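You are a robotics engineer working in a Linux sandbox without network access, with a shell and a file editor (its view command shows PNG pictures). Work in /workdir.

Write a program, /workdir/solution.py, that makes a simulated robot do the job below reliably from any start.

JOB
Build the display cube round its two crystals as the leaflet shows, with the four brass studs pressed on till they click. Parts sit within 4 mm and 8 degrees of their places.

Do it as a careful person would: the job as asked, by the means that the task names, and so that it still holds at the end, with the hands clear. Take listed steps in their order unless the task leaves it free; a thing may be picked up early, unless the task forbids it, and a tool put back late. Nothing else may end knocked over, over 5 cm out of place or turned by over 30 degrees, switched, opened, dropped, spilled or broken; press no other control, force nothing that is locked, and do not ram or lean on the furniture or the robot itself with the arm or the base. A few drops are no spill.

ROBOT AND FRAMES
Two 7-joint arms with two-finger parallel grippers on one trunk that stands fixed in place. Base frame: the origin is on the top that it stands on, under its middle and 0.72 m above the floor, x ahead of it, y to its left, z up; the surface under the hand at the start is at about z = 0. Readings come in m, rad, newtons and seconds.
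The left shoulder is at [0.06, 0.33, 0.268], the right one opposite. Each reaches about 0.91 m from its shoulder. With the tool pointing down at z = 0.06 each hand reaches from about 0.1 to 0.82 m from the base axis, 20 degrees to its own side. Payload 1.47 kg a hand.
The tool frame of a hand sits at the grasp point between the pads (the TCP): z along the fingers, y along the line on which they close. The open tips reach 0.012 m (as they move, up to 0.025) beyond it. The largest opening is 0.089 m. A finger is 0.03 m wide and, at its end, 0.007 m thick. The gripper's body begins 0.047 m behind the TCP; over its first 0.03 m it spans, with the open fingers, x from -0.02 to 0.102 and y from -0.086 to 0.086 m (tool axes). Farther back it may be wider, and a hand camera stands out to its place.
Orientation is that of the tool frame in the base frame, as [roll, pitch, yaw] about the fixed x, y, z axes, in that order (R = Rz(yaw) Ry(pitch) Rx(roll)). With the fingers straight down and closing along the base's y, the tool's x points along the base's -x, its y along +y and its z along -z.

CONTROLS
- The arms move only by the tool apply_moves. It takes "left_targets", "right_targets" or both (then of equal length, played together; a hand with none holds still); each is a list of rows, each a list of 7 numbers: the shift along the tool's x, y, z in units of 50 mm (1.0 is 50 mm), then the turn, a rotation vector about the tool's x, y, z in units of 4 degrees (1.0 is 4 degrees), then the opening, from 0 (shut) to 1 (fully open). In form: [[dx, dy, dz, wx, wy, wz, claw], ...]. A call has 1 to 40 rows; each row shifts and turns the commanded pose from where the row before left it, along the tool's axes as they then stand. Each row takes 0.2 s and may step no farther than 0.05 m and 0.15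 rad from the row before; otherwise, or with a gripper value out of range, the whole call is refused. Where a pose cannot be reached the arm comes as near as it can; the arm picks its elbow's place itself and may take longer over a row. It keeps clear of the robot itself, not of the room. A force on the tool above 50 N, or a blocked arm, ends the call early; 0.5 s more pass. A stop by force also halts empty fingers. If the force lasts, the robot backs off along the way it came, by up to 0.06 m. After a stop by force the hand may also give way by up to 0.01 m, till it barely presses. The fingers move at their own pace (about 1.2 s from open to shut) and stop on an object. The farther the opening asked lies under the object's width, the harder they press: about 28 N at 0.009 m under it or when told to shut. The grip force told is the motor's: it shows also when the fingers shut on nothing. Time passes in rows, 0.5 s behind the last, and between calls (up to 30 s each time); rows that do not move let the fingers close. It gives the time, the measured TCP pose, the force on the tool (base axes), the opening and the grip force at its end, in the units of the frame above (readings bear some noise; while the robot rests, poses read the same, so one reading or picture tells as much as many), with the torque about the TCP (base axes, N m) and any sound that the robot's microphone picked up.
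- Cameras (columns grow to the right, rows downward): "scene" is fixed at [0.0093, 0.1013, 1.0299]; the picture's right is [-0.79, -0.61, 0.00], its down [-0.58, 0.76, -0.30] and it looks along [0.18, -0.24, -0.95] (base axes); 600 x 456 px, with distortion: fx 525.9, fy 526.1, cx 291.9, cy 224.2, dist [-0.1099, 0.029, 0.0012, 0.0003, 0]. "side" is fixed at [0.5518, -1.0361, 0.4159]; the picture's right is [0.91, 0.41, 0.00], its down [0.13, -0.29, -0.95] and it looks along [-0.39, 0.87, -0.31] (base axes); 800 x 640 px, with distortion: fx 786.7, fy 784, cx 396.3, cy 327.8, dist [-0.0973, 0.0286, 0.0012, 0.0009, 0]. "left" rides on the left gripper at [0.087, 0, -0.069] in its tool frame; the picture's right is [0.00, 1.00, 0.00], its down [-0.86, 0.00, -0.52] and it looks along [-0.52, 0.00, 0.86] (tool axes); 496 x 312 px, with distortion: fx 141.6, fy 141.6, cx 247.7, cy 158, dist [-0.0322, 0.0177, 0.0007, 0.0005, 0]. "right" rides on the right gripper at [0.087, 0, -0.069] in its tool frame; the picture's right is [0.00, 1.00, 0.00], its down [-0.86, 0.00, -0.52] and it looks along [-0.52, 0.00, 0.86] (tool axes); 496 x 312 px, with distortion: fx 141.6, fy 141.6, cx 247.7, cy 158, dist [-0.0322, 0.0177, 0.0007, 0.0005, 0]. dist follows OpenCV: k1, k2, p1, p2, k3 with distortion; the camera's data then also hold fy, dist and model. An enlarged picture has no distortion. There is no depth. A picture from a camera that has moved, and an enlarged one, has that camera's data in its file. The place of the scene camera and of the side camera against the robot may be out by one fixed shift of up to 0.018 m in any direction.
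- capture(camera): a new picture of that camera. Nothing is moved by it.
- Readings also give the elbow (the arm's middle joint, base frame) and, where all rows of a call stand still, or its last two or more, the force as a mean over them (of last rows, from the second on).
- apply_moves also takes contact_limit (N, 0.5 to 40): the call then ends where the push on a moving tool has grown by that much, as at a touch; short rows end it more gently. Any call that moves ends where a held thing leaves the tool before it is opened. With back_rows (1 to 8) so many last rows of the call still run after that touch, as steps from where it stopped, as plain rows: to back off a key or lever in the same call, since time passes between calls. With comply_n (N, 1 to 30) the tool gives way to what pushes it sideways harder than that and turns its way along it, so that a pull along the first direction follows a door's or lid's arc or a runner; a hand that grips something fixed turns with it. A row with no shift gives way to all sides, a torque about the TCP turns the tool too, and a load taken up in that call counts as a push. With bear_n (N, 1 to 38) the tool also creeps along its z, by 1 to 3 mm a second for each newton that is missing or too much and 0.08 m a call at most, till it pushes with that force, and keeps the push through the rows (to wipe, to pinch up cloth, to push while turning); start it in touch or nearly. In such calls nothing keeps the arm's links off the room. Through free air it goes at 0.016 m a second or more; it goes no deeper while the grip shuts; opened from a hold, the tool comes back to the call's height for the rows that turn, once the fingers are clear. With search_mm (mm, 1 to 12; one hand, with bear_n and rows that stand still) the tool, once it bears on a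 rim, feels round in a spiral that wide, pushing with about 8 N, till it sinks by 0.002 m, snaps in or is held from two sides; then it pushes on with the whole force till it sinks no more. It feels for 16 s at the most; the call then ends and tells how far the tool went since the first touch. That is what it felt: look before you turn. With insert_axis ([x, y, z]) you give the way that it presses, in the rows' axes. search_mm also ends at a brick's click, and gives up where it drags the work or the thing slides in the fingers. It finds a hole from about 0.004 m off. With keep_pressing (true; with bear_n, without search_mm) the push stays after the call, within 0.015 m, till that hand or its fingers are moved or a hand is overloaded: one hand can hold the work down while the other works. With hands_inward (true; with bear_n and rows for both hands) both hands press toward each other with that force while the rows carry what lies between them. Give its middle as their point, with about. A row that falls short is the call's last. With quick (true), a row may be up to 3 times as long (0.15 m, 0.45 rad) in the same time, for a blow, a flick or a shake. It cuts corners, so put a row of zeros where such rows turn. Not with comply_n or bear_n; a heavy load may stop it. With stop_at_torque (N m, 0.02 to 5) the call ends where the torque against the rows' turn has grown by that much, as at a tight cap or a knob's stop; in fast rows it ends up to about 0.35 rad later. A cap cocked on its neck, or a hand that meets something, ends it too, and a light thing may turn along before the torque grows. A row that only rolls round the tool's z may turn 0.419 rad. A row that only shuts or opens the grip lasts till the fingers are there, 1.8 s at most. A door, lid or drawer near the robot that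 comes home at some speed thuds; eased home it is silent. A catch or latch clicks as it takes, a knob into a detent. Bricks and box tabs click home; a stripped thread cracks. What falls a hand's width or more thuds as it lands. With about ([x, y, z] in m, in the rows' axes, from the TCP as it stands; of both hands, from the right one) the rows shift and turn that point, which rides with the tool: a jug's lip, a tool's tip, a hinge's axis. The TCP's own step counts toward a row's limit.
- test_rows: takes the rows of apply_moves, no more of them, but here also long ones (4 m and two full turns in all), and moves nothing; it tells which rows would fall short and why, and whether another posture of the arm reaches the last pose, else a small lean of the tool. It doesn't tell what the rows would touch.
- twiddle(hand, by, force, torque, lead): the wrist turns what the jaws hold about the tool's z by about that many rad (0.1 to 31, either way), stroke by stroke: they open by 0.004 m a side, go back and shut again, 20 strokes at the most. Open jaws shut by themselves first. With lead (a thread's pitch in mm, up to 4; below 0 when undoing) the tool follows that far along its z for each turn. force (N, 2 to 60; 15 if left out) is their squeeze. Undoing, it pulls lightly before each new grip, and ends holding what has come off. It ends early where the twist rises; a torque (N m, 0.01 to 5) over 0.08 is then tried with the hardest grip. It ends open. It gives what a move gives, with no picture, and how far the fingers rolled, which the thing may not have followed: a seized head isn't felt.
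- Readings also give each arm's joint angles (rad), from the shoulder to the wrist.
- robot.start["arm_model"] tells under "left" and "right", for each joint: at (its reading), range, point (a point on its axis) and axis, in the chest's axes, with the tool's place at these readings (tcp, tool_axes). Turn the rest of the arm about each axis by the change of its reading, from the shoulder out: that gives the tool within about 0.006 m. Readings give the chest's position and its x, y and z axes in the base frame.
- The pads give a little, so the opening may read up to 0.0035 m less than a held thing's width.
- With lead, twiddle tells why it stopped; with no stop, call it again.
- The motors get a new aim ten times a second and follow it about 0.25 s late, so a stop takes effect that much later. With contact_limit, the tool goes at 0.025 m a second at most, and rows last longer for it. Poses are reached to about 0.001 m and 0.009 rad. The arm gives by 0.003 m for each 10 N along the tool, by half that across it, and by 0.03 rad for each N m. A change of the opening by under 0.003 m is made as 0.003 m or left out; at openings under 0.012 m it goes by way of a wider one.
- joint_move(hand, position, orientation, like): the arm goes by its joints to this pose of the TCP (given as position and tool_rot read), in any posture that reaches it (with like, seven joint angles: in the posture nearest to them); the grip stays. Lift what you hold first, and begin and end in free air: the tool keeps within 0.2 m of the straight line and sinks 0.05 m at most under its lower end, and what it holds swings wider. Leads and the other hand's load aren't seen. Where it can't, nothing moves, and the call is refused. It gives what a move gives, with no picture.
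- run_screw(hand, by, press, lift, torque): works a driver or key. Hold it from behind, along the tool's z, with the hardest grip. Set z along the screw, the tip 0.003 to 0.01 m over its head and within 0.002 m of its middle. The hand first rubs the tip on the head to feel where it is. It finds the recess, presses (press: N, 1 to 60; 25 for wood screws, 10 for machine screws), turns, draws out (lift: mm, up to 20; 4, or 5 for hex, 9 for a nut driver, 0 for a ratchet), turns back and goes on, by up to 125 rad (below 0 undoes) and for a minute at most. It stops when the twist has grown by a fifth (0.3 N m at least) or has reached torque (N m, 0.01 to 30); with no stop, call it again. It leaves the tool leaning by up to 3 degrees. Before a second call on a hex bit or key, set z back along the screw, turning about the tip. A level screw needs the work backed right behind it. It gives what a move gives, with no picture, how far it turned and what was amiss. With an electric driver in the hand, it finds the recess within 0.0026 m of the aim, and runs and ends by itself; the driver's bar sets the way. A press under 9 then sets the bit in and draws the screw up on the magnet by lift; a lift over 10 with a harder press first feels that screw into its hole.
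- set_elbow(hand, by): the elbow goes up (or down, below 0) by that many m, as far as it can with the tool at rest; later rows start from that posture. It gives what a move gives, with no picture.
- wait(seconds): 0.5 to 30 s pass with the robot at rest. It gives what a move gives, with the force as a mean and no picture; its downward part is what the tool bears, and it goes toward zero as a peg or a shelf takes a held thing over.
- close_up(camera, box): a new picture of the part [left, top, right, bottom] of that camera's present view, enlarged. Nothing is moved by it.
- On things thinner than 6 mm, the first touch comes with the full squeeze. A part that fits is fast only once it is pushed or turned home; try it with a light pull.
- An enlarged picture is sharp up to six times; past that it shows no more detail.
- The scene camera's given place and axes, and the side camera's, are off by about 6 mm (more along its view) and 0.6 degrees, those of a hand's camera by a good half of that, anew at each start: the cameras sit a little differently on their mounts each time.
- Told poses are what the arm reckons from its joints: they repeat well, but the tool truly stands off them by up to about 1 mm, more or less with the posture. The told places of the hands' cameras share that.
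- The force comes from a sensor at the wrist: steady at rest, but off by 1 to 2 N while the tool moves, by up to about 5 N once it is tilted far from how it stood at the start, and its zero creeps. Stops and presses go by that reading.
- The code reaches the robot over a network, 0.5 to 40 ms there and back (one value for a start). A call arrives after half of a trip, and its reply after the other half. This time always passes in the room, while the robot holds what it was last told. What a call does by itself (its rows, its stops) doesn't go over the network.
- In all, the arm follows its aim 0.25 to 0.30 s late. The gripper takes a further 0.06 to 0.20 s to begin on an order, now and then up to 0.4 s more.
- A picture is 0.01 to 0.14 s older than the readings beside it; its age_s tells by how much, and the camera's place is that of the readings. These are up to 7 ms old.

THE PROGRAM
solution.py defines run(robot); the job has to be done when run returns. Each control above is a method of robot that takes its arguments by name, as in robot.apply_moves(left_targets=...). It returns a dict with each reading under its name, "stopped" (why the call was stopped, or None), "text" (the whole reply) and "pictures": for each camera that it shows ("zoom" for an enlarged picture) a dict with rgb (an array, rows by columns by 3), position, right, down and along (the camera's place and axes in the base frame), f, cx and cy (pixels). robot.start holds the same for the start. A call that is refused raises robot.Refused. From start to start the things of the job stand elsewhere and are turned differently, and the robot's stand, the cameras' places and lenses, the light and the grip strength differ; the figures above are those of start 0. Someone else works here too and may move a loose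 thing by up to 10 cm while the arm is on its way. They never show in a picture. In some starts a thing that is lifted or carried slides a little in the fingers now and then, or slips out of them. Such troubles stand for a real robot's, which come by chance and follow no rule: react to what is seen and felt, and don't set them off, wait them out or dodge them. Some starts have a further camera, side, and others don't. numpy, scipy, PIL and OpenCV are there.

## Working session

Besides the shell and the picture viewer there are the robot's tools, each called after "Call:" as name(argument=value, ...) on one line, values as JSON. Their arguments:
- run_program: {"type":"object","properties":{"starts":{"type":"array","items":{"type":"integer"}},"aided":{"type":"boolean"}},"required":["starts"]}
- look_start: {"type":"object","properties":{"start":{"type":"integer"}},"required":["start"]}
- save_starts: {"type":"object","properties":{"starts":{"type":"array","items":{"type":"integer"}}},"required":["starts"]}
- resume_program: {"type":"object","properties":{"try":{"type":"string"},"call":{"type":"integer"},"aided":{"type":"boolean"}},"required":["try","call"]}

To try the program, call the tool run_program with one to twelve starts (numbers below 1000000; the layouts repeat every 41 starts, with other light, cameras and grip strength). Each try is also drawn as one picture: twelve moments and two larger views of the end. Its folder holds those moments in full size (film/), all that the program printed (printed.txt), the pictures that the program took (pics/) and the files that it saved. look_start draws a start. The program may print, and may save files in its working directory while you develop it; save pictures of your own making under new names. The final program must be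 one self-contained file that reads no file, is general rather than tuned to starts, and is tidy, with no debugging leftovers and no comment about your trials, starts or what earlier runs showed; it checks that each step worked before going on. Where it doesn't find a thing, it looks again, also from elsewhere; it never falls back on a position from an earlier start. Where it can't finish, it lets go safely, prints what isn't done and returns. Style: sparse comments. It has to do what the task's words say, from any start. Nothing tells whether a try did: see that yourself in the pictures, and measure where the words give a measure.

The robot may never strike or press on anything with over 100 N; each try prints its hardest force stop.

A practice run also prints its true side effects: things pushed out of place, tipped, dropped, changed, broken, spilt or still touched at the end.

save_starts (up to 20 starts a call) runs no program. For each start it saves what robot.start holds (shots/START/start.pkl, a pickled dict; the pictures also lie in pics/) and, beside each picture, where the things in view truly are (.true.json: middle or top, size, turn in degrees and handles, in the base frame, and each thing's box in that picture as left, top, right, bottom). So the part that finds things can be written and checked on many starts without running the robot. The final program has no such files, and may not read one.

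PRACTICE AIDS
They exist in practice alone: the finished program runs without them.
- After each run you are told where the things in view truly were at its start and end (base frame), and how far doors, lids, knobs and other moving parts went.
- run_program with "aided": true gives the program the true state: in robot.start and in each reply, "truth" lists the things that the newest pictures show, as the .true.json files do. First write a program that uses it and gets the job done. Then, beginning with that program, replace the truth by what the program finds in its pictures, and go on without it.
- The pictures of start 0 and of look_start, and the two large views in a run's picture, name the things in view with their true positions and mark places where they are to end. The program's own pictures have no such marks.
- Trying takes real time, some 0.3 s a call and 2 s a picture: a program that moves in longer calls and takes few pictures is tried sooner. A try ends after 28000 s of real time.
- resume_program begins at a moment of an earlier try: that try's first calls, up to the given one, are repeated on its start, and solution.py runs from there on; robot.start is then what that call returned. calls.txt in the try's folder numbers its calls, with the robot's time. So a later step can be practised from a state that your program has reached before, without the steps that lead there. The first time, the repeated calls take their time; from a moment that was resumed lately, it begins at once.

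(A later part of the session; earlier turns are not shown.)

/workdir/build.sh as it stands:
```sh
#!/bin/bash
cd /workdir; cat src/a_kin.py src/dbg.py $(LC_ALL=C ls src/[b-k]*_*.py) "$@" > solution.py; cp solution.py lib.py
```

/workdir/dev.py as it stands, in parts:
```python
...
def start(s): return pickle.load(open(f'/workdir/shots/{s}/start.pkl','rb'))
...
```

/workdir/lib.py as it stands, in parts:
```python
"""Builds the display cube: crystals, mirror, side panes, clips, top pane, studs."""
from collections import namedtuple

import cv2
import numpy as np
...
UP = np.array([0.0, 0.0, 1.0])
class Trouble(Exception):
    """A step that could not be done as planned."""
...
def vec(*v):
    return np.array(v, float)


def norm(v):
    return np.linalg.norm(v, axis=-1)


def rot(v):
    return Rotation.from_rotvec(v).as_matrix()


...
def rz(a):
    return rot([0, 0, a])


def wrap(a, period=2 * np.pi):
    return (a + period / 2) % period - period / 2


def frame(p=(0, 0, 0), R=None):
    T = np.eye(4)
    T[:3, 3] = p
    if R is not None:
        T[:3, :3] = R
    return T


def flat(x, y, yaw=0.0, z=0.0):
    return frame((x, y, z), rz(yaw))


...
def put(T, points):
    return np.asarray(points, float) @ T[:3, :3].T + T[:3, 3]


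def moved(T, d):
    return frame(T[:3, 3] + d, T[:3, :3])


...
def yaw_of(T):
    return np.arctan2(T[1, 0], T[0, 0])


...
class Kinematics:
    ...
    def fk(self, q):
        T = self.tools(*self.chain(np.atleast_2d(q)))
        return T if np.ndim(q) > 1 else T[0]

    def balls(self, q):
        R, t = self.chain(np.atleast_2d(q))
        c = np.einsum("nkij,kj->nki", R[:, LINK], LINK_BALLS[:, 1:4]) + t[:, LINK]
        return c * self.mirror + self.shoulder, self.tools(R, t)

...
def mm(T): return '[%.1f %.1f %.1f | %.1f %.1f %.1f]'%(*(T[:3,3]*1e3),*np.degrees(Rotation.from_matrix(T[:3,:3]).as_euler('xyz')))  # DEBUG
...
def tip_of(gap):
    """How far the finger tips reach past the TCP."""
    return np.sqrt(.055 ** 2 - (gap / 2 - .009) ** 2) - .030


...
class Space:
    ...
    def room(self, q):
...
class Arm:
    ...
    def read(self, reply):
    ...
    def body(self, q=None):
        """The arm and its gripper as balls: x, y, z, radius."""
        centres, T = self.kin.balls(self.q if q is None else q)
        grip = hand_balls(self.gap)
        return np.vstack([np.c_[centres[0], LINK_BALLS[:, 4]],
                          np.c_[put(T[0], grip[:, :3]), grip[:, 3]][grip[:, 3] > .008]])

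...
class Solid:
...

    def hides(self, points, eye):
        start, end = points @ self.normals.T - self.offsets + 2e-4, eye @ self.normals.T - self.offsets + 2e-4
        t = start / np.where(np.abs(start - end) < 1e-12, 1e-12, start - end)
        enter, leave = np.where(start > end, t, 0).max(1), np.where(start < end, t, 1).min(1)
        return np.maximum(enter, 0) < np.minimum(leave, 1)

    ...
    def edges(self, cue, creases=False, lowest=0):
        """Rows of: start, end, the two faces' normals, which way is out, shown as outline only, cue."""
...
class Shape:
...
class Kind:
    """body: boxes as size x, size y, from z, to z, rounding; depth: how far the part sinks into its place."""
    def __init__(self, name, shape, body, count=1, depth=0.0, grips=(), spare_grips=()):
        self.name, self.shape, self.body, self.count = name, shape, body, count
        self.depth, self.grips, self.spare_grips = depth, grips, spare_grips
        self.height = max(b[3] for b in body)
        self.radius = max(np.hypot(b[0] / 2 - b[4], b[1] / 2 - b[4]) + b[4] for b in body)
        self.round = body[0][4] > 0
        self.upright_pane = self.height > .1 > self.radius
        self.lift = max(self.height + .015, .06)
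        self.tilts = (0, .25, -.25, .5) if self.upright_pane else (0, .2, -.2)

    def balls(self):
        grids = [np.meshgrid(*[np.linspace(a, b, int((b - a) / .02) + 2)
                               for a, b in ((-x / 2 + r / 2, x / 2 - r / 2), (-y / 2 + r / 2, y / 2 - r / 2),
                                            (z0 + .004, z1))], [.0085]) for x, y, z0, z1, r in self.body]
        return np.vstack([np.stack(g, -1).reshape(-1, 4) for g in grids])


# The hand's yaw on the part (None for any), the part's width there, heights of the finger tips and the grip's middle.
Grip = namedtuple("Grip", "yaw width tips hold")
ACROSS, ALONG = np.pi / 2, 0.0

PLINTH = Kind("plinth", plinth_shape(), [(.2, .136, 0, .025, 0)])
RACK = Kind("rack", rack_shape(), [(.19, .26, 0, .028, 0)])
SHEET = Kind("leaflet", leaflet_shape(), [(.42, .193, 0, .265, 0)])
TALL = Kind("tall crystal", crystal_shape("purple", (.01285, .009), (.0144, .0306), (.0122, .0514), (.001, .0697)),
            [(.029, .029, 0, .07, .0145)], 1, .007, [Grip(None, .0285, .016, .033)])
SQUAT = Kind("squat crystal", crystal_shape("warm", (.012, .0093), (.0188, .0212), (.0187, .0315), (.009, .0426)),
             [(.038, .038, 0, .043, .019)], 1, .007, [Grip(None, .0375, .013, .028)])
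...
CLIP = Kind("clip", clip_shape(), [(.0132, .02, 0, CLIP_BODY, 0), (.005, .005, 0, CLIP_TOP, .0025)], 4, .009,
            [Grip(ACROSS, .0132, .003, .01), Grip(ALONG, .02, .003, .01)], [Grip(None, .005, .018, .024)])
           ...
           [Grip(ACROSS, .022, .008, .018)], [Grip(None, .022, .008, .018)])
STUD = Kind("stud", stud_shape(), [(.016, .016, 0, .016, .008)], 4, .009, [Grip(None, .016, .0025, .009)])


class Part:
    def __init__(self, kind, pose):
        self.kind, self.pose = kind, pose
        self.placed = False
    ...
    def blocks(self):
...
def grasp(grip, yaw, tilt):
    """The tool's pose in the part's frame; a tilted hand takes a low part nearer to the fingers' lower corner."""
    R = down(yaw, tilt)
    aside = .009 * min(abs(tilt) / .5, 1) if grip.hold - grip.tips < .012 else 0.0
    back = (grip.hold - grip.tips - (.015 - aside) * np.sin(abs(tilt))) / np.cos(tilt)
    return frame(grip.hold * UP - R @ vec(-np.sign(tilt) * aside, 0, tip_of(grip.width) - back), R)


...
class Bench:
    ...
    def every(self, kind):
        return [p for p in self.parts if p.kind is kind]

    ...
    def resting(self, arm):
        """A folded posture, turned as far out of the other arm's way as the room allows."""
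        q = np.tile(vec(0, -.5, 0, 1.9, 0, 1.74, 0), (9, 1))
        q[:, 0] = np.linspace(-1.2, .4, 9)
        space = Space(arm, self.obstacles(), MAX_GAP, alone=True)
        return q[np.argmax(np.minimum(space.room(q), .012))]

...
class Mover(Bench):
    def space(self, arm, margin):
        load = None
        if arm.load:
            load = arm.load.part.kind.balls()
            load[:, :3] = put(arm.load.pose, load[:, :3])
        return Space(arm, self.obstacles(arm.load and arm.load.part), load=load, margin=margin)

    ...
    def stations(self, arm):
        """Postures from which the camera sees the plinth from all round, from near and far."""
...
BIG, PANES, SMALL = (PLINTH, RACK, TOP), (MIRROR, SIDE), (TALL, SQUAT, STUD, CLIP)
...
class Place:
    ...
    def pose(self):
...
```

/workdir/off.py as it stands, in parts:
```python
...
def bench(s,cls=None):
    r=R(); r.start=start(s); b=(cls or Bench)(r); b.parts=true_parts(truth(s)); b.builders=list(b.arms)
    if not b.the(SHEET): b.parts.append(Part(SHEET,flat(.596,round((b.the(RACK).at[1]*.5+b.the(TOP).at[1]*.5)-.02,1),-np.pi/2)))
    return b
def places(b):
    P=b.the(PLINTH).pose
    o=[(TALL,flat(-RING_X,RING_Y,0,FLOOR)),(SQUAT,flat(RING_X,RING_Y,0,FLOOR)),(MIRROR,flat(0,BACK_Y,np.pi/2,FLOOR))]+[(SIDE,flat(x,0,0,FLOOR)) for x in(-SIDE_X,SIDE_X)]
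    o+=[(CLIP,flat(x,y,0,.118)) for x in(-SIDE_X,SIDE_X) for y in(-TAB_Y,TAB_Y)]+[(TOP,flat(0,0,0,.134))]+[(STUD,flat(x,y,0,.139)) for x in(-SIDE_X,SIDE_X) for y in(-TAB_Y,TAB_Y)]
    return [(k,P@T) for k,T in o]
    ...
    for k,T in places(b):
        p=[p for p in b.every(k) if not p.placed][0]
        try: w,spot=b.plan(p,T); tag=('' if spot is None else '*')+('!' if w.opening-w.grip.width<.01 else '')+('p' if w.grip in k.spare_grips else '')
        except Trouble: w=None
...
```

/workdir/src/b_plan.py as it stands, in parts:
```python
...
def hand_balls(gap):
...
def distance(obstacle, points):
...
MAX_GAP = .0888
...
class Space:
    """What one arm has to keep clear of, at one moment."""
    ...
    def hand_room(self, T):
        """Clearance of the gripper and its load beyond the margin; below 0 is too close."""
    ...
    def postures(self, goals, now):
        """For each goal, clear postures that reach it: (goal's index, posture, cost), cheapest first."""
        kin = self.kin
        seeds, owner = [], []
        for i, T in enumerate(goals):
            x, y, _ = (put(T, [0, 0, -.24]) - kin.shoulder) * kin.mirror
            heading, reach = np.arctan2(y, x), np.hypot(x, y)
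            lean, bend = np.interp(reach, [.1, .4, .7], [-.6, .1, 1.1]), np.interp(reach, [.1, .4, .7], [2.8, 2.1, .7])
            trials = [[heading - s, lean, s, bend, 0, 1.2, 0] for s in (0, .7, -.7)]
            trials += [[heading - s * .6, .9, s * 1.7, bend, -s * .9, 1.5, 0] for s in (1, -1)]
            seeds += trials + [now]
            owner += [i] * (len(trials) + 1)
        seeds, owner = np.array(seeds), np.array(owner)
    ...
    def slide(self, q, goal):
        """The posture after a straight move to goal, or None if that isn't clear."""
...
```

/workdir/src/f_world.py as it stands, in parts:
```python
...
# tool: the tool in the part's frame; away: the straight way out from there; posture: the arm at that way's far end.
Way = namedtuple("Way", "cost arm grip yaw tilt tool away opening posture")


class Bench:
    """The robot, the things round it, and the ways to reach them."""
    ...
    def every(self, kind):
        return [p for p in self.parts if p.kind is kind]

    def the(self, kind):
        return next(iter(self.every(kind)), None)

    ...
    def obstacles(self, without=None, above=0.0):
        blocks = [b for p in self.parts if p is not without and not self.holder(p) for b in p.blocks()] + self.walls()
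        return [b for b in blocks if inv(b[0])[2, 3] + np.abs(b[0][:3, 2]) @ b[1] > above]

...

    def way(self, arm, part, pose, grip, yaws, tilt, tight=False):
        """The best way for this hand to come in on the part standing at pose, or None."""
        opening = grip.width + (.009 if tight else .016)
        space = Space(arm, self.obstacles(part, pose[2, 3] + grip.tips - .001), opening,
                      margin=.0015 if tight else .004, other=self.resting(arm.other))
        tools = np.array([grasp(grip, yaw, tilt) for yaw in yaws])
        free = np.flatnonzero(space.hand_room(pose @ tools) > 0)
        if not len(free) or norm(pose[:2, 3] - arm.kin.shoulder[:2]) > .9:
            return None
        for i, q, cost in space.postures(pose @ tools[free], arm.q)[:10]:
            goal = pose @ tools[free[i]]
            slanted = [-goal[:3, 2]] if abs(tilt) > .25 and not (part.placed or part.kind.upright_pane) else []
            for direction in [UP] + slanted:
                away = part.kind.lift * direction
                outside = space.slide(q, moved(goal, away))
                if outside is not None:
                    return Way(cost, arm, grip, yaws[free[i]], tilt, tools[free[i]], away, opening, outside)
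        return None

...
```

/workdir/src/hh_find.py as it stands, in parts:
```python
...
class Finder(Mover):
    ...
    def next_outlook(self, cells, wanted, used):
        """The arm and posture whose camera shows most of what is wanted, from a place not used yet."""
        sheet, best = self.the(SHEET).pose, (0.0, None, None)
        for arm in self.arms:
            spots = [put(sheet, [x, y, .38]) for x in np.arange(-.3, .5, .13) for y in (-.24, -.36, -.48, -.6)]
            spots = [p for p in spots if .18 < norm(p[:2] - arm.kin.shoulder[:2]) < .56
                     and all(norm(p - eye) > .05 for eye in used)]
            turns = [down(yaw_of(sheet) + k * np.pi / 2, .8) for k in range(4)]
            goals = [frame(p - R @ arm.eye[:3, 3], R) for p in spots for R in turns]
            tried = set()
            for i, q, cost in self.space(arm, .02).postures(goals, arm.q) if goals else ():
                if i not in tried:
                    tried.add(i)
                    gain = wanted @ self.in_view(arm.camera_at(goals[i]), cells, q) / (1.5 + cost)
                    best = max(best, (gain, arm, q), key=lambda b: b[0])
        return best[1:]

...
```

```bash
cd /workdir && grep -h -c "joint_move" runs/01[6-9]*/calls.txt runs/023*/calls.txt | paste -sd+ | bc; grep -E "SWING OFF|REFUSED" runs/01[6-9]*/log.txt runs/023*/log.txt | sed -E 's/ +/ /g' | cut -c1-330; grep -B3 -A3 "SWING OFF" runs/023_start10/log.txt | cut -c1-150; python - <<'E'
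import sys; sys.path.insert(0,'/workdir')
from dev import *
print(np.array(start(10)['arm_model']['left']['range']).T)
E
```

```text
runs/017_start2/log.txt:SWING OFF stopped (left hand): the held thing left the tool; the commanded pose is now the measured one [0.7871 0.0205 0.0131 2.0582 0.1615 1.1994 0.7872] [ 1.131 0.684 0.063 1.182 -0.014 1.473 0.136]
runs/017_start3/log.txt:REFUSED it found no way there; nothing moved [-1.134 -0.063 0.955 2.147 -0.148 1.976 1.002] [-1.279 0.4817 1.5402 2.0364 -0.3177 2.0525 -0.6273]
runs/017_start3/log.txt:SWING OFF None [-1.279 0.4817 1.5402 2.0364 -0.3177 2.0525 -0.6273] [-1.08 0.148 1.222 2.053 -0.194 1.972 -0.908]
runs/017_start5/log.txt:REFUSED it found no way there; nothing moved [-1.061 -0.096 1.023 2.222 -0.192 1.913 0.852] [-1.2162 0.5056 1.5848 2.1255 -0.3147 2.0065 -0.6194]
runs/017_start5/log.txt:SWING OFF None [-1.2162 0.5056 1.5848 2.1255 -0.3147 2.0065 -0.6194] [-0.859 0.051 1.094 2.15 -0.141 1.906 -0.993]
runs/017_start5/log.txt:REFUSED it found no way there; nothing moved [-0.859 0.051 1.094 2.15 -0.141 1.906 -0.993] [-1.115 0.5784 1.6205 2.0891 -0.2897 2.0034 -1.5408]
runs/017_start5/log.txt:SWING OFF None [-1.115 0.5784 1.6205 2.0891 -0.2897 2.0034 -1.5408] [-0.962 0.096 1.311 2.108 -0.098 1.915 -1.936]
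runs/017_start5/log.txt:REFUSED it found no way there; nothing moved [ 0.801 -0.068 0.379 2.419 -0.106 -0.175 -0.374] [ 0.6874 0.0989 0.5069 2.7295 -0.5424 -0.2877 -0.4217]
runs/018_start0/log.txt:SWING OFF None [ 0.9906 0.4972 -0.0624 1.3081 0.1672 1.0355 -2.1784] [ 0.953 0.499 -0.012 1.3 0.136 1.042 -2.161]
runs/018_start0/log.txt:REFUSED it found no way there; nothing moved [ 1.031 0.534 -1.632 2.25 0.407 1.826 0.094] [ 1.1014 0.0497 -0.8147 2.2172 0.1648 1.7099 -0.1864]
runs/018_start0/log.txt:SWING OFF None [ 1.1014 0.0497 -0.8147 2.2172 0.1648 1.7099 -0.1864] [ 1.717 0.3 -1.491 2.208 0.302 1.763 -0.389]
runs/018_start0/log.txt:REFUSED it found no way there; nothing moved [ 1.96 0.271 -1.759 2.114 0.264 1.922 -0.354] [ 1.5832 -0.0992 -0.8901 2.2593 0.0802 1.635 -0.3818]
runs/018_start0/log.txt:SWING OFF None [ 1.5832 -0.0992 -0.8901 2.2593 0.0802 1.635 -0.3818] [ 2.384 0.351 -1.796 2.244 0.321 1.714 -0.712]
runs/018_start0/log.txt:REFUSED it found no way there; nothing moved [-1.157 0.705 1.487 2.218 0.024 2.101 -2.306] [-1.3085 1.0698 2.2066 2.2457 -0.2017 2.2816 -2.2655]
runs/018_start0/log.txt:SWING OFF None [-1.3085 1.0698 2.2066 2.2457 -0.2017 2.2816 -2.2655] [ 0.866 -0.515 -0.358 2.281 -0.117 2.145 -3.063]
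runs/018_start0/log.txt:REFUSED it found no way there; nothing moved [-2.201 1.253 1.768 2.583 -0.688 1.724 -1.998] [-2.1769 1.3922 1.6425 2.8027 -0.7146 1.7638 -1.9763]
runs/018_start0/log.txt:SWING OFF None [-2.1769 1.3922 1.6425 2.8027 -0.7146 1.7638 -1.9763] [-2.203 1.293 1.702 2.758 -0.672 1.721 -2.023]
runs/018_start0/log.txt:REFUSED it found no way there; nothing moved [-2.203 1.293 1.702 2.758 -0.672 1.721 -2.023] [-2.1769 1.3922 1.6425 2.8027 -0.7146 1.7638 -1.9763]
runs/018_start0/log.txt:SWING OFF None [-2.1769 1.3922 1.6425 2.8027 -0.7146 1.7638 -1.9763] [-2.204 1.293 1.702 2.759 -0.672 1.721 -2.021]
runs/018_start0/log.txt:REFUSED it found no way there; nothing moved [-2.204 1.293 1.702 2.759 -0.672 1.721 -2.021] [-2.1769 1.3922 1.6425 2.8027 -0.7146 1.7638 -1.9763]
runs/018_start0/log.txt:SWING OFF None [-2.1769 1.3922 1.6425 2.8027 -0.7146 1.7638 -1.9763] [-2.204 1.293 1.703 2.761 -0.672 1.721 -2.021]
runs/018_start0/log.txt:REFUSED it found no way there; nothing moved [-2.204 1.293 1.703 2.761 -0.672 1.721 -2.021] [-2.1769 1.3922 1.6425 2.8027 -0.7146 1.7638 -1.9763]
runs/018_start0/log.txt:SWING OFF None [-2.1769 1.3922 1.6425 2.8027 -0.7146 1.7638 -1.9763] [-2.204 1.293 1.703 2.761 -0.672 1.721 -2.021]
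runs/018_start0/log.txt:REFUSED it found no way there; nothing moved [ 0.784 0.763 -1.367 2.508 0.503 1.977 0.792] [ 1.5909 1.2351 -2.0421 2.6802 0.5049 2.1053 2.4093]
runs/018_start0/log.txt:SWING OFF None [ 1.5909 1.2351 -2.0421 2.6802 0.5049 2.1053 2.4093] [ 1.295 1.381 -1.901 2.655 0.581 2.22 1.653]
runs/018_start0/log.txt:REFUSED it found no way there; nothing moved [ 1.295 1.381 -1.901 2.655 0.581 2.22 1.653] [ 1.548 1.2402 -1.7212 2.7752 0.7966 1.9361 2.4159]
runs/018_start0/log.txt:SWING OFF None [ 1.548 1.2402 -1.7212 2.7752 0.7966 1.9361 2.4159] [ 1.295 1.386 -1.901 2.656 0.581 2.225 1.662]
runs/018_start0/log.txt:REFUSED it found no way there; nothing moved [ 1.295 1.386 -1.901 2.656 0.581 2.225 1.662] [ 1.548 1.2402 -1.7212 2.7752 0.7966 1.9361 2.4159]
runs/018_start0/log.txt:SWING OFF None [ 1.548 1.2402 -1.7212 2.7752 0.7966 1.9361 2.4159] [ 1.295 1.386 -1.901 2.656 0.581 2.225 1.662]
runs/018_start0/log.txt:REFUSED it found no way there; nothing moved [ 1.295 1.386 -1.901 2.656 0.581 2.225 1.662] [ 1.548 1.2402 -1.7212 2.7752 0.7966 1.9361 2.4159]
runs/018_start0/log.txt:SWING OFF None [ 1.548 1.2402 -1.7212 2.7752 0.7966 1.9361 2.4159] [ 1.295 1.386 -1.901 2.656 0.581 2.225 1.662]
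runs/018_start0/log.txt:REFUSED it found no way there; nothing moved [ 1.295 1.386 -1.901 2.656 0.581 2.225 1.662] [ 1.4999 1.5244 -1.6806 2.7436 0.8539 2.1386 2.2397]
runs/018_start0/log.txt:SWING OFF None [ 1.4999 1.5244 -1.6806 2.7436 0.8539 2.1386 2.2397] [ 1.295 1.386 -1.901 2.656 0.581 2.225 1.662]
runs/018_start0/log.txt:REFUSED it found no way there; nothing moved [ 1.295 1.386 -1.901 2.656 0.581 2.225 1.662] [ 1.4999 1.5244 -1.6806 2.7436 0.8539 2.1386 2.2397]
runs/018_start0/log.txt:SWING OFF None [ 1.4999 1.5244 -1.6806 2.7436 0.8539 2.1386 2.2397] [ 1.295 1.386 -1.901 2.656 0.581 2.225 1.662]
runs/018_start0/log.txt:REFUSED it found no way there; nothing moved [ 1.295 1.386 -1.901 2.656 0.581 2.225 1.662] [ 1.4999 1.5244 -1.6806 2.7436 0.8539 2.1386 2.2397]
runs/018_start0/log.txt:SWING OFF None [ 1.4999 1.5244 -1.6806 2.7436 0.8539 2.1386 2.2397] [ 1.295 1.386 -1.901 2.656 0.581 2.225 1.662]
runs/018_start0/log.txt:REFUSED it found no way there; nothing moved [ 1.295 1.386 -1.901 2.656 0.581 2.225 1.662] [ 1.4999 1.5244 -1.6806 2.7436 0.8539 2.1386 2.2397]
runs/018_start0/log.txt:SWING OFF None [ 1.4999 1.5244 -1.6806 2.7436 0.8539 2.1386 2.2397] [ 1.295 1.386 -1.901 2.656 0.581 2.225 1.662]
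runs/018_start0/log.txt:REFUSED it found no way there; nothing moved [ 1.295 1.386 -1.901 2.656 0.581 2.225 1.662] [ 1.0217 1.2814 -1.5636 2.7192 0.8369 2.1083 2.4139]
runs/018_start0/log.txt:SWING OFF None [ 1.0217 1.2814 -1.5636 2.7192 0.8369 2.1083 2.4139] [ 1.295 1.386 -1.901 2.656 0.581 2.225 1.662]
runs/018_start0/log.txt:REFUSED it found no way there; nothing moved [ 1.295 1.386 -1.901 2.656 0.581 2.225 1.662] [ 1.0217 1.2814 -1.5636 2.7192 0.8369 2.1083 2.4139]
runs/018_start0/log.txt:SWING OFF None [ 1.0217 1.2814 -1.5636 2.7192 0.8369 2.1083 2.4139] [ 1.295 1.386 -1.901 2.656 0.581 2.225 1.662]
runs/018_start0/log.txt:REFUSED it found no way there; nothing moved [ 1.295 1.386 -1.901 2.656 0.581 2.225 1.662] [ 1.0217 1.2814 -1.5636 2.7192 0.8369 2.1083 2.4139]
runs/018_start0/log.txt:SWING OFF None [ 1.0217 1.2814 -1.5636 2.7192 0.8369 2.1083 2.4139] [ 1.295 1.386 -1.901 2.656 0.581 2.225 1.662]
runs/018_start0/log.txt:REFUSED it found no way there; nothing moved [ 1.295 1.386 -1.901 2.656 0.581 2.225 1.662] [ 1.0217 1.2814 -1.5636 2.7192 0.8369 2.1083 2.4139]
runs/018_start0/log.txt:SWING OFF None [ 1.0217 1.2814 -1.5636 2.7192 0.8369 2.1083 2.4139] [ 1.295 1.386 -1.901 2.656 0.581 2.225 1.662]
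runs/023_start10/log.txt:SWING OFF None [ 0.6221 -1.1488 -0.0764 2.4188 -0.6153 1.2793 1.4721] [ 1.183 -0.679 -0.229 2.033 2.269 -1.436 -1.288]
runs/023_start6/log.txt:REFUSED it found no way there; nothing moved [-1.363 0.134 0.532 2.264 -0.143 1.902 -1.222] [-1.5302 0.4524 0.8867 2.4463 -0.2188 1.9829 -1.8213]
outlook right [354.5 44.7 381.2 | -165.2 -0.0 89.9] 7 231 164.5
outlook left [234.3 -82.5 381.6 | -165.0 0.1 -89.9] 9 134 175.2
surveyed ('le', '') ('pl', 'TRUE[-5.4  5.6 -0. ] t0') ('ra', 'OLD[ 9.6 -7.6 -0. ] t0') ('mi', 'TRUE[-7.4 -8.1 -0. ] t0') ('si', 'TRUE[11.  -8.5  0.5] 
SWING OFF None [ 0.6221 -1.1488 -0.0764  2.4188 -0.6153  1.2793  1.4721] [ 1.183 -0.679 -0.229  2.033  2.269 -1.436 -1.288]
cal left [273.7 14.8 -0.2 | -0.1 0.1 77.6] 0.99
cal left [273.5 14.8 0.0 | -0.3 0.1 77.5] 0.99
cal left [273.4 14.5 0.0 | -0.1 0.1 77.6] 0.96
[[-3.05433 -2.02458 -3.05433 -0.05236 -3.05433 -1.65806 -3.05433]
 [ 3.05433  2.05949  3.05433  3.15905  3.05433  3.10669  3.05433]]bash: bc: command not found
```

```bash
cd /workdir && cat runs/01[6-9]*/calls.txt runs/023*/calls.txt | grep -c joint_move; cat > /tmp/t.py <<'E'
import sys,time; sys.path.insert(0,'/workdir')
from off import *
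b=bench(10,Job); a=b.arms[0]
for x in b.arms: x.q=b.resting(x)
q=vec(0.6221,-1.1488,-0.0764,2.4188,-0.6153,1.2793,1.4721)
print(mm(a.kin.fk(q)),mm(a.kin.fk(vec(1.183,-0.679,-0.229,2.033,2.269,-1.436,-1.288))))
sp=b.space(a,.012); print(sp.room(q), b.resting(a))
L,T=a.kin.balls(q); print(L[0].round(3)); print(a.kin.shoulder)
print([s for s in b.stations(a)][0])
E
python /tmp/t.py; grep -n "" runs/023_start10/calls.txt | awk -F'[: ]' '$3>170 && $3<200' | head -30
```

```text
1375
[343.1 307.2 477.2 | 146.3 -32.8 62.0] [344.0 307.2 476.9 | 146.3 -32.8 62.1]
[0.0082] [-0.6  -0.5   0.    1.9   0.    1.74  0.  ]
[[ 0.06   0.33   0.188]
 [ 0.063  0.334  0.268]
 [ 0.019  0.273  0.268]
 [-0.023  0.303  0.291]
 [-0.066  0.334  0.315]
 [-0.027  0.38   0.313]
 [-0.066  0.42   0.338]
 [-0.114  0.449  0.372]
 [-0.151  0.459  0.435]
 [-0.105  0.527  0.434]
 [-0.077  0.512  0.483]
 [-0.051  0.499  0.528]
 [-0.084  0.449  0.535]
 [-0.043  0.423  0.55 ]
 [-0.005  0.399  0.564]
 [ 0.046  0.406  0.598]
 [ 0.094  0.391  0.621]
 [ 0.139  0.359  0.636]
 [ 0.118  0.307  0.605]
 [ 0.144  0.286  0.627]
 [ 0.168  0.273  0.652]
 [ 0.208  0.281  0.612]
 [ 0.195  0.238  0.69 ]]
[0.06  0.33  0.268]
[ 0.8767 -0.0408  0.      2.4095 -0.      0.7728 -2.2649]
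161:161 170.5 s joint_move
162:162 172.2 s joint_move
163:163 173.8 s joint_move
164:164 175.2 s joint_move
165:165 175.2 s capture
166:166 175.3 s close_up
167:167 175.4 s close_up
168:168 175.4 s close_up
169:169 175.5 s close_up
170:170 175.6 s close_up
171:171 175.7 s close_up
172:172 175.8 s close_up
173:173 175.8 s close_up
174:174 175.9 s close_up
175:175 180.7 s joint_move
176:176 182.8 s joint_move
177:177 188.5 s joint_move
178:178 190.0 s joint_move
179:179 191.5 s joint_move
180:180 193.0 s joint_move
181:181 194.4 s joint_move
182:182 195.9 s joint_move
183:183 198.2 s joint_move
184:184 199.7 s joint_move
```

```bash
cd /workdir && cp -r src /tmp/src_bak1 && python - <<'E'
s=open('src/f_world.py').read()
i=s.index('    def way(self'); 
new='''    def way(self, arm, part, pose, grip, yaws, tilt, level=ROOMY):
        """The best way for this hand to come in on the part standing at pose, or None."""
        if norm(pose[:2, 3] - arm.kin.shoulder[:2]) > .9:
            return None
        things, other = self.obstacles(part, pose[2, 3] + grip.tips - .001), self.resting(arm.other)
        tools = np.array([grasp(grip, yaw, tilt) for yaw in yaws])
        for opening in ([grip.width + .016], [grip.width + .009], [grip.width + .009, MAX_GAP])[level]:
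            closing = [hand_balls(gap) for gap in np.arange(grip.width, opening - .02, .014)]
            space = Space(arm, things, opening, np.vstack(closing) if closing else None,
                          .004 if level == ROOMY else .0015, other)
            free = np.flatnonzero(space.hand_room(pose @ tools) > 0)
            for i, q, cost in space.postures(pose @ tools[free], arm.q)[:10]:
                goal = pose @ tools[free[i]]
                slanted = [-goal[:3, 2]] if abs(tilt) > .25 and pose[2, 3] < .005 else []
                for direction in [UP] + slanted:
                    away = part.kind.lift * direction
                    outside = space.slide(q, moved(goal, away))
                    if outside is not None:
                        return Way(cost, arm, grip, yaws[free[i]], tilt, tools[free[i]], away, opening, outside)
        return None

    @staticmethod
    def yaws(yaw, level=ROOMY):
        return np.linspace(0, 2 * np.pi, (12, 36, 72)[level], False) if yaw is None else [yaw, yaw + np.pi]

    def carry_plan(self, part, target, arms, level, relay=False):
        """The best way to pick the part such that the same grip can also set it down at target."""
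        kind, best, price = part.kind, None, np.inf
        if relay:
            tilts = (0, .3, -.3, .55, .8, 1) + (level > ROOMY) * (-.45, -.6, .7, .9, 1.1)
        else:
            tilts = kind.tilts + (level == AWKWARD) * (.35, -.45, .6, -.6, .75, .9, 1.1)
        for tilt in tilts:
            for arm in arms:
                for rank, grip in enumerate([*kind.grips, *(kind.spare_grips if relay else ())]):
                    extra = 2 * abs(tilt) + .5 * rank
                    pick = extra + .4 < price and self.way(arm, part, part.pose, grip, self.yaws(grip.yaw, level),
                                                           tilt, level)
                    if not pick or pick.cost + extra + .2 > price:
                        continue
                    place = self.way(arm, part, target, grip, self.yaws(None if relay else grip.yaw), tilt,
                                     min(level, TIGHT))
                    if place and pick.cost + place.cost + extra < price:
                        best, price = pick, pick.cost + place.cost + extra
        return best

    def free_spots(self, part):
        """Open places on the table, the roomiest near the plinth first."""
        x, y = np.meshgrid(np.arange(-.42, .48, .02), np.arange(-.5, -.14, .02))
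        spots = put(self.the(SHEET).pose, np.c_[x.ravel(), y.ravel(), np.full(x.size, .004)])
        room = np.min([distance(b, spots) for b in self.obstacles(part) + self.stand], 0) - part.kind.radius
        folded = np.min([norm(spots[:, :2] - at) for at in ([0, 0], *[a.kin.shoulder[:2] for a in self.arms])], 0)
        worth = np.minimum(room, .06) + .3 * np.minimum(folded, .22) - .05 * norm(spots - self.the(PLINTH).at)
        chosen = []
        for k in np.argsort(-worth):
            if room[k] > .02 and all(norm(spots[k] - c) > .05 for c in chosen):
                chosen.append(spots[k])
        return [flat(*c[:2]) for c in chosen[:6]]

    def relay_plan(self, part, target, level):
        """For a part that no one grip can bring to its place: a way to pick it, and a spot to take it from anew."""
        home, grips = part.pose, [*part.kind.grips, *part.kind.spare_grips]
        if not any(self.way(arm, part, home, grip, self.yaws(grip.yaw, level), tilt, level)
                   for tilt in STEEP for arm in self.arms for grip in grips):
            return None, None
        for spot in self.free_spots(part):
            part.pose = spot
            onward = self.carry_plan(part, target, self.builders, level)
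            part.pose = home
            pick = onward and self.carry_plan(part, spot, self.arms, level, relay=True)
            if pick:
                return pick, spot
        return None, None

    def plan(self, parts, target):
        """One of the parts, a way to pick it, and the spot where it must first be set down, if any."""
        for level in (ROOMY, TIGHT, AWKWARD):
            for part in parts:
                pick = self.carry_plan(part, target, self.builders, level)
                if pick:
                    return part, pick, None
            for part in parts:
                pick, spot = (None, None) if part.kind.upright_pane else self.relay_plan(part, target, level)
                if pick:
                    return part, pick, spot
        raise Trouble(f"no hand can take the {parts[0].kind.name}")
'''
new=new.replace('''        if relay:
            tilts = (0, .3, -.3, .55, .8, 1) + (level > ROOMY) * (-.45, -.6, .7, .9, 1.1)
        else:
            tilts = kind.tilts + (level == AWKWARD) * (.35, -.45, .6, -.6, .75, .9, 1.1)
        for tilt in tilts:
''','''        for tilt in STEEP if relay or level == AWKWARD else kind.tilts:
''')
s=s[:i]+new
s=s.replace('''Way = namedtuple("Way", "cost arm grip yaw tilt tool away opening posture")
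''','''Way = namedtuple("Way", "cost arm grip yaw tilt tool away opening posture")
ROOMY, TIGHT, AWKWARD = range(3)  # how little room a plan makes do with
STEEP = (0, .2, -.2, .35, -.35, .5, -.5, .65, -.65, .8, .95, 1.1)
''')
open('src/f_world.py','w').write(s)
def sub(f,a,b):
    s=open(f).read(); assert s.count(a)==1,(f,a,s.count(a)); open(f,'w').write(s.replace(a,b))
sub('src/b_plan.py','''        kin = self.kin
        seeds, owner = [], []
''','''        if not len(goals):
            return []
        kin = self.kin
        seeds, owner = [], []
''')
sub('src/hh_find.py','postures(goals, arm.q) if goals else ():','postures(goals, arm.q):')
sub('off.py','''        p=[p for p in b.every(k) if not p.placed][0]
        try: w,spot=b.plan(p,T); tag=('' if spot is None else '*')+('!' if w.opening-w.grip.width<.01 else '')''','''        ps=sorted([p for p in b.every(k) if not p.placed],key=lambda p:norm(p.at-T[:3,3])); p=ps[0]
        try: p,w,spot=b.plan(ps,T); tag=('' if spot is None else '*')+('W' if w.opening>.08 else '')+('!' if w.opening-w.grip.width<.01 else '')''')
E
./build.sh; (python off.py 1 4 17 19 > /tmp/o1 2>&1 & python off.py 24 28 35 0 21 12 > /tmp/o2 2>&1; wait); cat /tmp/o1 /tmp/o2
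```

```text
1 [8, 8] tL s*R-0.35 mL-0.25 sL0.5 sL0.5 cL-0.2 cR cL c*L-0.35 tL sL-0.2 sL s*L-0.35 st:FAIL[0.072 0.018] 13s
4 [7, 4] tR0.2 s*L-0.5 mL sL0.5 sL-0.25 c!L0.8 cL-0.2 cR cR-0.2 tL-0.2 sL-0.2 sL-0.2 sL-0.2 s*R-0.35 33s
17 [8, 8] tL sL mL sR sR-0.25 cL cL cL c*L-0.35 tR sR sL sL sWR0.95 9s
19 [8, 8] tL sL mL sR-0.25 s!R-0.35 cL-0.2 cL c*L-0.35 c*L tR sL sL0.2 sL sR 9s
24 [6, 6] tR sR0.2 m!L-0.65 sL0.5 sL0.5 cR cR cR-0.2 c*!R-0.2 tR-0.2 sL-0.2 sR sL-0.2 s*!R0.95 28s
28 [8, 8] tR sL mL s!L-0.65 sL-0.25 cR-0.2 cR cL c*L-0.35 tR sR sR sL s*L-0.35 11s
35 [8, 8] tL sL mL sR sR cL-0.2 c*L-0.2 c*L-0.35 c*WpL-0.65 tL sL sL sL-0.2 sL-0.2 14s
0 [8, 8] t*L-0.35 sL mL sR sR-0.25 cR-0.2 c*L-0.35 c*L0.35 c*pL-0.5 tR sL-0.2 sR-0.2 s*R0.95 s*R0.8 15s
21 [8, 7] tL sL mL sL sR cL-0.2 cL cR-0.2 c*R-0.65 tR-0.2 sL-0.2 sR s*L-0.65 s*!R0.95 12s
12 [8, 8] t*L0.35 sL mL sR-0.25 sL0.5 cL cR c*L c*L-0.65 tL sR-0.2 sR sR s!L 10s
```

```bash
cd /workdir && cat > /tmp/t.py <<'E'
import sys,time; sys.path.insert(0,'/workdir')
from off import *
from pr import part as pn
for s in (1,10):
  b=bench(s,Job)
  for a in b.arms: a.q=b.resting(a)
  p=min(b.every(STUD),key=lambda p:norm(p.at)); print(s,p.at,mm(b.the(PLINTH).pose))
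  T=places(b)[-1][1]
  for only in (0,1):
    if only: b.parts=[x for x in b.parts if x is p or x.kind not in SMALL]
    for level in range(3):
        w,spot=b.relay_plan(p,T,level); print(only,level,w and (w.arm.name,w.tilt,w.opening,np.degrees(w.yaw)))
  grip=STUD.grips[0]
  ob=[(q.kind.name[:5],x) for q in b.parts if q is not p for x in q.blocks()]+[('st%d'%i,x) for i,x in enumerate(b.stand)]
  for op in (.025,.0888):
    hb=hand_balls(op); nm=pn(hb)
    for tilt in (-.65,-.5,.5,.65,.8,.95,1.1,1.25):
        out=[]
        for y in b.yaws(None,2):
            P=put(p.pose@grasp(grip,y,tilt),hb[:,:3]); d=np.array([distance(x,P)-hb[:,3] for _,x in ob]+[P[:,2]-hb[:,3]+(hb[:,3]<.01)]); i,j=np.unravel_index(d.argmin(),d.shape)
            out.append((round(d.min()*1e3),round(np.degrees(wrap(y+yaw_of(p.pose)))),(ob+[('floor',0)])[i][0],str(nm[j])))
        print(op,tilt,sorted(out)[::-1][:3])
E
python /tmp/t.py
```

```text
1 [0.072 0.018 0.   ] [211.0 47.0 0.0 | 0.0 0.0 6.0]
0 0 ('right', 0.65, 0.032, np.float64(90.0))
0 1 ('right', 0.65, 0.025, np.float64(90.0))
0 2 ('right', 0.65, 0.025, np.float64(90.0))
1 0 ('left', 0.65, 0.032, np.float64(90.0))
1 1 ('left', 0.65, 0.025, np.float64(90.0))
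1 2 ('left', 0.65, 0.025, np.float64(84.99999999999999))
0.025 -0.65 [(-2, -113, 'st0', 'finger'), (-2, -118, 'st0', 'tip'), (-2, -123, 'plint', 'cam')]
0.025 -0.5 [(2, -163, 'st2', 'body'), (1, -153, 'st0', 'tip'), (1, -158, 'st2', 'body')]
0.025 0.5 [(0, 32, 'st0', 'tip'), (-1, 37, 'st0', 'tip'), (-1, 27, 'st3', 'cam')]
0.025 0.65 [(6, 17, 'st0', 'tip'), (6, 12, 'st0', 'tip'), (5, 7, 'st0', 'tip')]
0.025 0.8 [(6, 22, 'plint', 'body'), (6, 17, 'plint', 'body'), (6, 12, 'plint', 'body')]
0.025 0.95 [(-1, 82, 'st0', 'finger'), (-2, 87, 'st0', 'finger'), (-3, 92, 'st0', 'finger')]
0.025 1.1 [(-3, 97, 'st0', 'finger'), (-4, 102, 'st0', 'finger'), (-4, 92, 'plint', 'link')]
0.025 1.25 [(-7, 107, 'floor', 'conn'), (-7, 102, 'floor', 'conn'), (-7, -68, 'floor', 'conn')]
0.0888 -0.65 [(-4, 177, 'plint', 'cam'), (-4, 172, 'plint', 'cam'), (-4, 167, 'plint', 'cam')]
0.0888 -0.5 [(2, -163, 'st2', 'body'), (1, -148, 'st2', 'body'), (1, -153, 'st2', 'body')]
0.0888 0.5 [(0, 37, 'plint', 'finger'), (0, 32, 'st3', 'cam'), (-1, 27, 'st3', 'cam')]
0.0888 0.65 [(12, 12, 'st2', 'cam'), (12, 7, 'st2', 'body'), (10, 17, 'plint', 'finger')]
0.0888 0.8 [(6, 12, 'plint', 'body'), (6, 7, 'plint', 'body'), (6, 2, 'plint', 'body')]
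0.0888 0.95 [(-4, 12, 'plint', 'body'), (-4, 7, 'plint', 'body'), (-4, 2, 'plint', 'body')]
0.0888 1.1 [(-11, -23, 'plint', 'conn'), (-11, -28, 'plint', 'finger'), (-12, -33, 'plint', 'body')]
0.0888 1.25 [(-14, 82, 'plint', 'finger'), (-14, -28, 'plint', 'finger'), (-14, -33, 'plint', 'finger')]
10 [ 0.068 -0.035  0.   ] [273.0 14.0 0.0 | 0.0 0.0 77.0]
0 0 ('left', 0.65, 0.032, np.float64(90.0))
0 1 ('left', 0.65, 0.025, np.float64(100.0))
0 2 ('left', 0.65, 0.025, np.float64(100.0))
1 0 ('left', -0.65, 0.032, np.float64(270.0))
1 1 ('left', -0.65, 0.025, np.float64(270.0))
1 2 ('left', -0.65, 0.025, np.float64(270.0))
0.025 -0.65 [(8, 153, 'plint', 'cam'), (8, 148, 'st0', 'tip'), (6, 143, 'st0', 'tip')]
0.025 -0.5 [(3, 138, 'st0', 'tip'), (2, 143, 'st2', 'body'), (2, 133, 'st0', 'tip')]
0.025 0.5 [(2, -47, 'st0', 'tip'), (1, -42, 'st3', 'cam'), (1, -52, 'st0', 'tip')]
0.025 0.65 [(9, -27, 'st0', 'tip'), (8, -22, 'st0', 'tip'), (8, -32, 'st0', 'tip')]
0.025 0.8 [(12, -27, 'st0', 'tip'), (10, -22, 'st0', 'tip'), (10, -32, 'st0', 'tip')]
0.025 0.95 [(13, -27, 'plint', 'conn'), (13, -32, 'st0', 'tip'), (11, -37, 'st0', 'tip')]
0.025 1.1 [(12, -37, 'floor', 'conn'), (12, -42, 'floor', 'conn'), (12, -47, 'st0', 'tip')]
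0.025 1.25 [(-7, 68, 'floor', 'conn'), (-7, 63, 'floor', 'conn'), (-7, 58, 'floor', 'conn')]
0.0888 -0.65 [(16, 138, 'st2', 'body'), (15, 143, 'st2', 'body'), (14, 148, 'st2', 'body')]
0.0888 -0.5 [(6, 128, 'st2', 'body'), (5, 133, 'st2', 'body'), (4, 138, 'st2', 'body')]
0.0888 0.5 [(5, -52, 'st3', 'cam'), (3, -47, 'st3', 'cam'), (2, -57, 'st0', 'tip')]
0.0888 0.65 [(12, -27, 'st2', 'cam'), (12, -32, 'st2', 'cam'), (12, -37, 'st2', 'cam')]
0.0888 0.8 [(16, -47, 'st2', 'cam'), (15, -12, 'st2', 'cam'), (15, -17, 'st2', 'cam')]
0.0888 0.95 [(23, -42, 'st2', 'cam'), (22, -37, 'st2', 'cam'), (22, -47, 'st0', 'tip')]
0.0888 1.1 [(12, -37, 'floor', 'conn'), (12, -42, 'floor', 'conn'), (12, -47, 'floor', 'conn')]
0.0888 1.25 [(-7, -27, 'floor', 'conn'), (-7, -32, 'floor', 'conn'), (-7, -37, 'floor', 'conn')]
```

```bash
cd /workdir && python - <<'E'
def sub(f,a,b):
    s=open(f).read(); assert s.count(a)==1,(f,a,s.count(a)); open(f,'w').write(s.replace(a,b))
# ---- shapes
sub('src/a_kin.py','from collections import namedtuple\n','from collections import namedtuple\nfrom copy import copy\n')
sub('src/d_view.py','''    def hides(self, points, eye):''','''    def tipped(self, T):
        new = copy(self)
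        new.rings, new.faces, new.normals = put(T, self.rings), self.faces @ T[:3, :3].T, self.normals @ T[:3, :3].T
        new.offsets = self.offsets + new.normals @ T[:3, 3]
        return new

    def hides(self, points, eye):''')
sub('src/e_parts.py','''        self.tilts = (0, .25, -.25, .5) if self.upright_pane else (0, .2, -.2)
''','''        self.tilts = (0, .25, -.25, .5) if self.upright_pane else (0, .2, -.2)
        self.base, self.forms, self.lean = self, [self], 0.0

    def may_lie(self, cue, middle, *rests):
        """Adds the ways in which the part rests after a fall (lean and roll, in degrees) as kinds with the foot toward x."""
        for lean, roll in np.radians(rests):
            R = rot([0, -lean, 0]) @ rz(roll)
            T = frame((middle * np.sin(lean), 0, -(self.shape.corners @ R[2]).min()), R)
            body, *others = solids = [solid.tipped(T) for solid in self.shape.solids]
            shape = Shape(solids, body.edges(cue, not self.round) + [e for s in others for e in s.edges("any")], .0012)
            (x, y, z), inverted = np.abs(shape.corners).max(0), lean > 3
            grip = Grip(None if inverted else ALONG, 2 * y, .0015, put(T, middle * UP)[2], middle < .01)
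            form = Kind(self.name, shape, [(2 * x, 2 * y, 0, z, y * inverted)], grips=[grip])
            form.base, form.lean, form.lift = self, lean, self.lift
            self.forms.append(form)
''')
sub('src/e_parts.py','''# The hand's yaw on the part (None for any), the part's width there, heights of the finger tips and the grip's middle.
Grip = namedtuple("Grip", "yaw width tips hold")''','''# The hand's yaw on the part (None for any), the part's width there, heights of the finger tips and the grip's middle,
# and whether that is always at the fingers' far corner.
Grip = namedtuple("Grip", "yaw width tips hold corner", defaults=[False])''')
sub('src/e_parts.py','''[Grip(None, .016, .0025, .009)])
''','''[Grip(None, .016, .0025, .009)])
TALL.may_lie("purple", .033, (86, 0), (96, 0))
SQUAT.may_lie("warm", .026, (73, 0), (90, 0), (131, 0), (180, 0))
CLIP.may_lie("any", .008, (90, 0), (90, 90))
STUD.may_lie("warm", .0065, (49, 0), (90, 0), (118, 0), (180, 0))
''')
sub('src/e_parts.py','''    aside = .009 * min(abs(tilt) / .5, 1) if grip.hold - grip.tips < .012 else 0.0
    back = (grip.hold - grip.tips - (.015 - aside) * np.sin(abs(tilt))) / np.cos(tilt)
    return frame(grip.hold * UP - R @ vec(-np.sign(tilt) * aside, 0, tip_of(grip.width) - back), R)''','''    aside = .009 * (1 if grip.corner else np.clip(tilt / .5, -1, 1) * (grip.hold - grip.tips < .014))
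    back = (grip.hold - grip.tips - (.015 - abs(aside)) * np.sin(abs(tilt))) / np.cos(tilt)
    return frame(grip.hold * UP - R @ vec(-aside, 0, tip_of(grip.width) - back), R)''')
sub('src/f_world.py','return [p for p in self.parts if p.kind is kind]','return [p for p in self.parts if p.kind.base is kind]')
E
./build.sh; python - <<'E'
import sys; sys.path.insert(0,'/workdir')
from lib import *
for k in SMALL:
    for f in k.forms[1:]: print(f.name,round(np.degrees(f.lean)),np.round(f.body[0],4),np.round(f.grips[0][1:4],4),f.round,round(f.radius,3),len(f.shape.points))
E
```

```text
tall crystal 86 [0.0734 0.0288 0.     0.029  0.    ] [0.0288 0.0015 0.0148] False 0.039 2208
tall crystal 96 [0.0732 0.0288 0.     0.03   0.    ] [0.0288 0.0015 0.0141] False 0.039 2208
squat crystal 73 [0.057  0.0376 0.     0.039  0.    ] [0.0376 0.0015 0.0196] False 0.034 1600
squat crystal 90 [0.052  0.0376 0.     0.0376 0.    ] [0.0376 0.0015 0.0188] False 0.032 1600
squat crystal 131 [0.0556 0.0376 0.     0.0442 0.    ] [0.0376 0.0015 0.0177] False 0.034 1600
squat crystal 180 [0.0376 0.0376 0.     0.0426 0.0188] [0.0376 0.0015 0.0166] True 0.019 1600
stud 49 [0.0211 0.016  0.     0.0191 0.    ] [0.016  0.0015 0.0089] False 0.013 544
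stud 90 [0.0184 0.016  0.     0.016  0.    ] [0.016  0.0015 0.008 ] False 0.012 544
stud 118 [0.0214 0.016  0.     0.0183 0.    ] [0.016  0.0015 0.0092] False 0.013 544
stud 180 [0.016  0.016  0.     0.0157 0.008 ] [0.016  0.0015 0.0092] True 0.008 544
clip 90 [0.044  0.02   0.     0.0132 0.    ] [0.02   0.0015 0.0066] False 0.024 608
clip 90 [0.044  0.0132 0.     0.02   0.    ] [0.0132 0.0015 0.01  ] False 0.023 608
```

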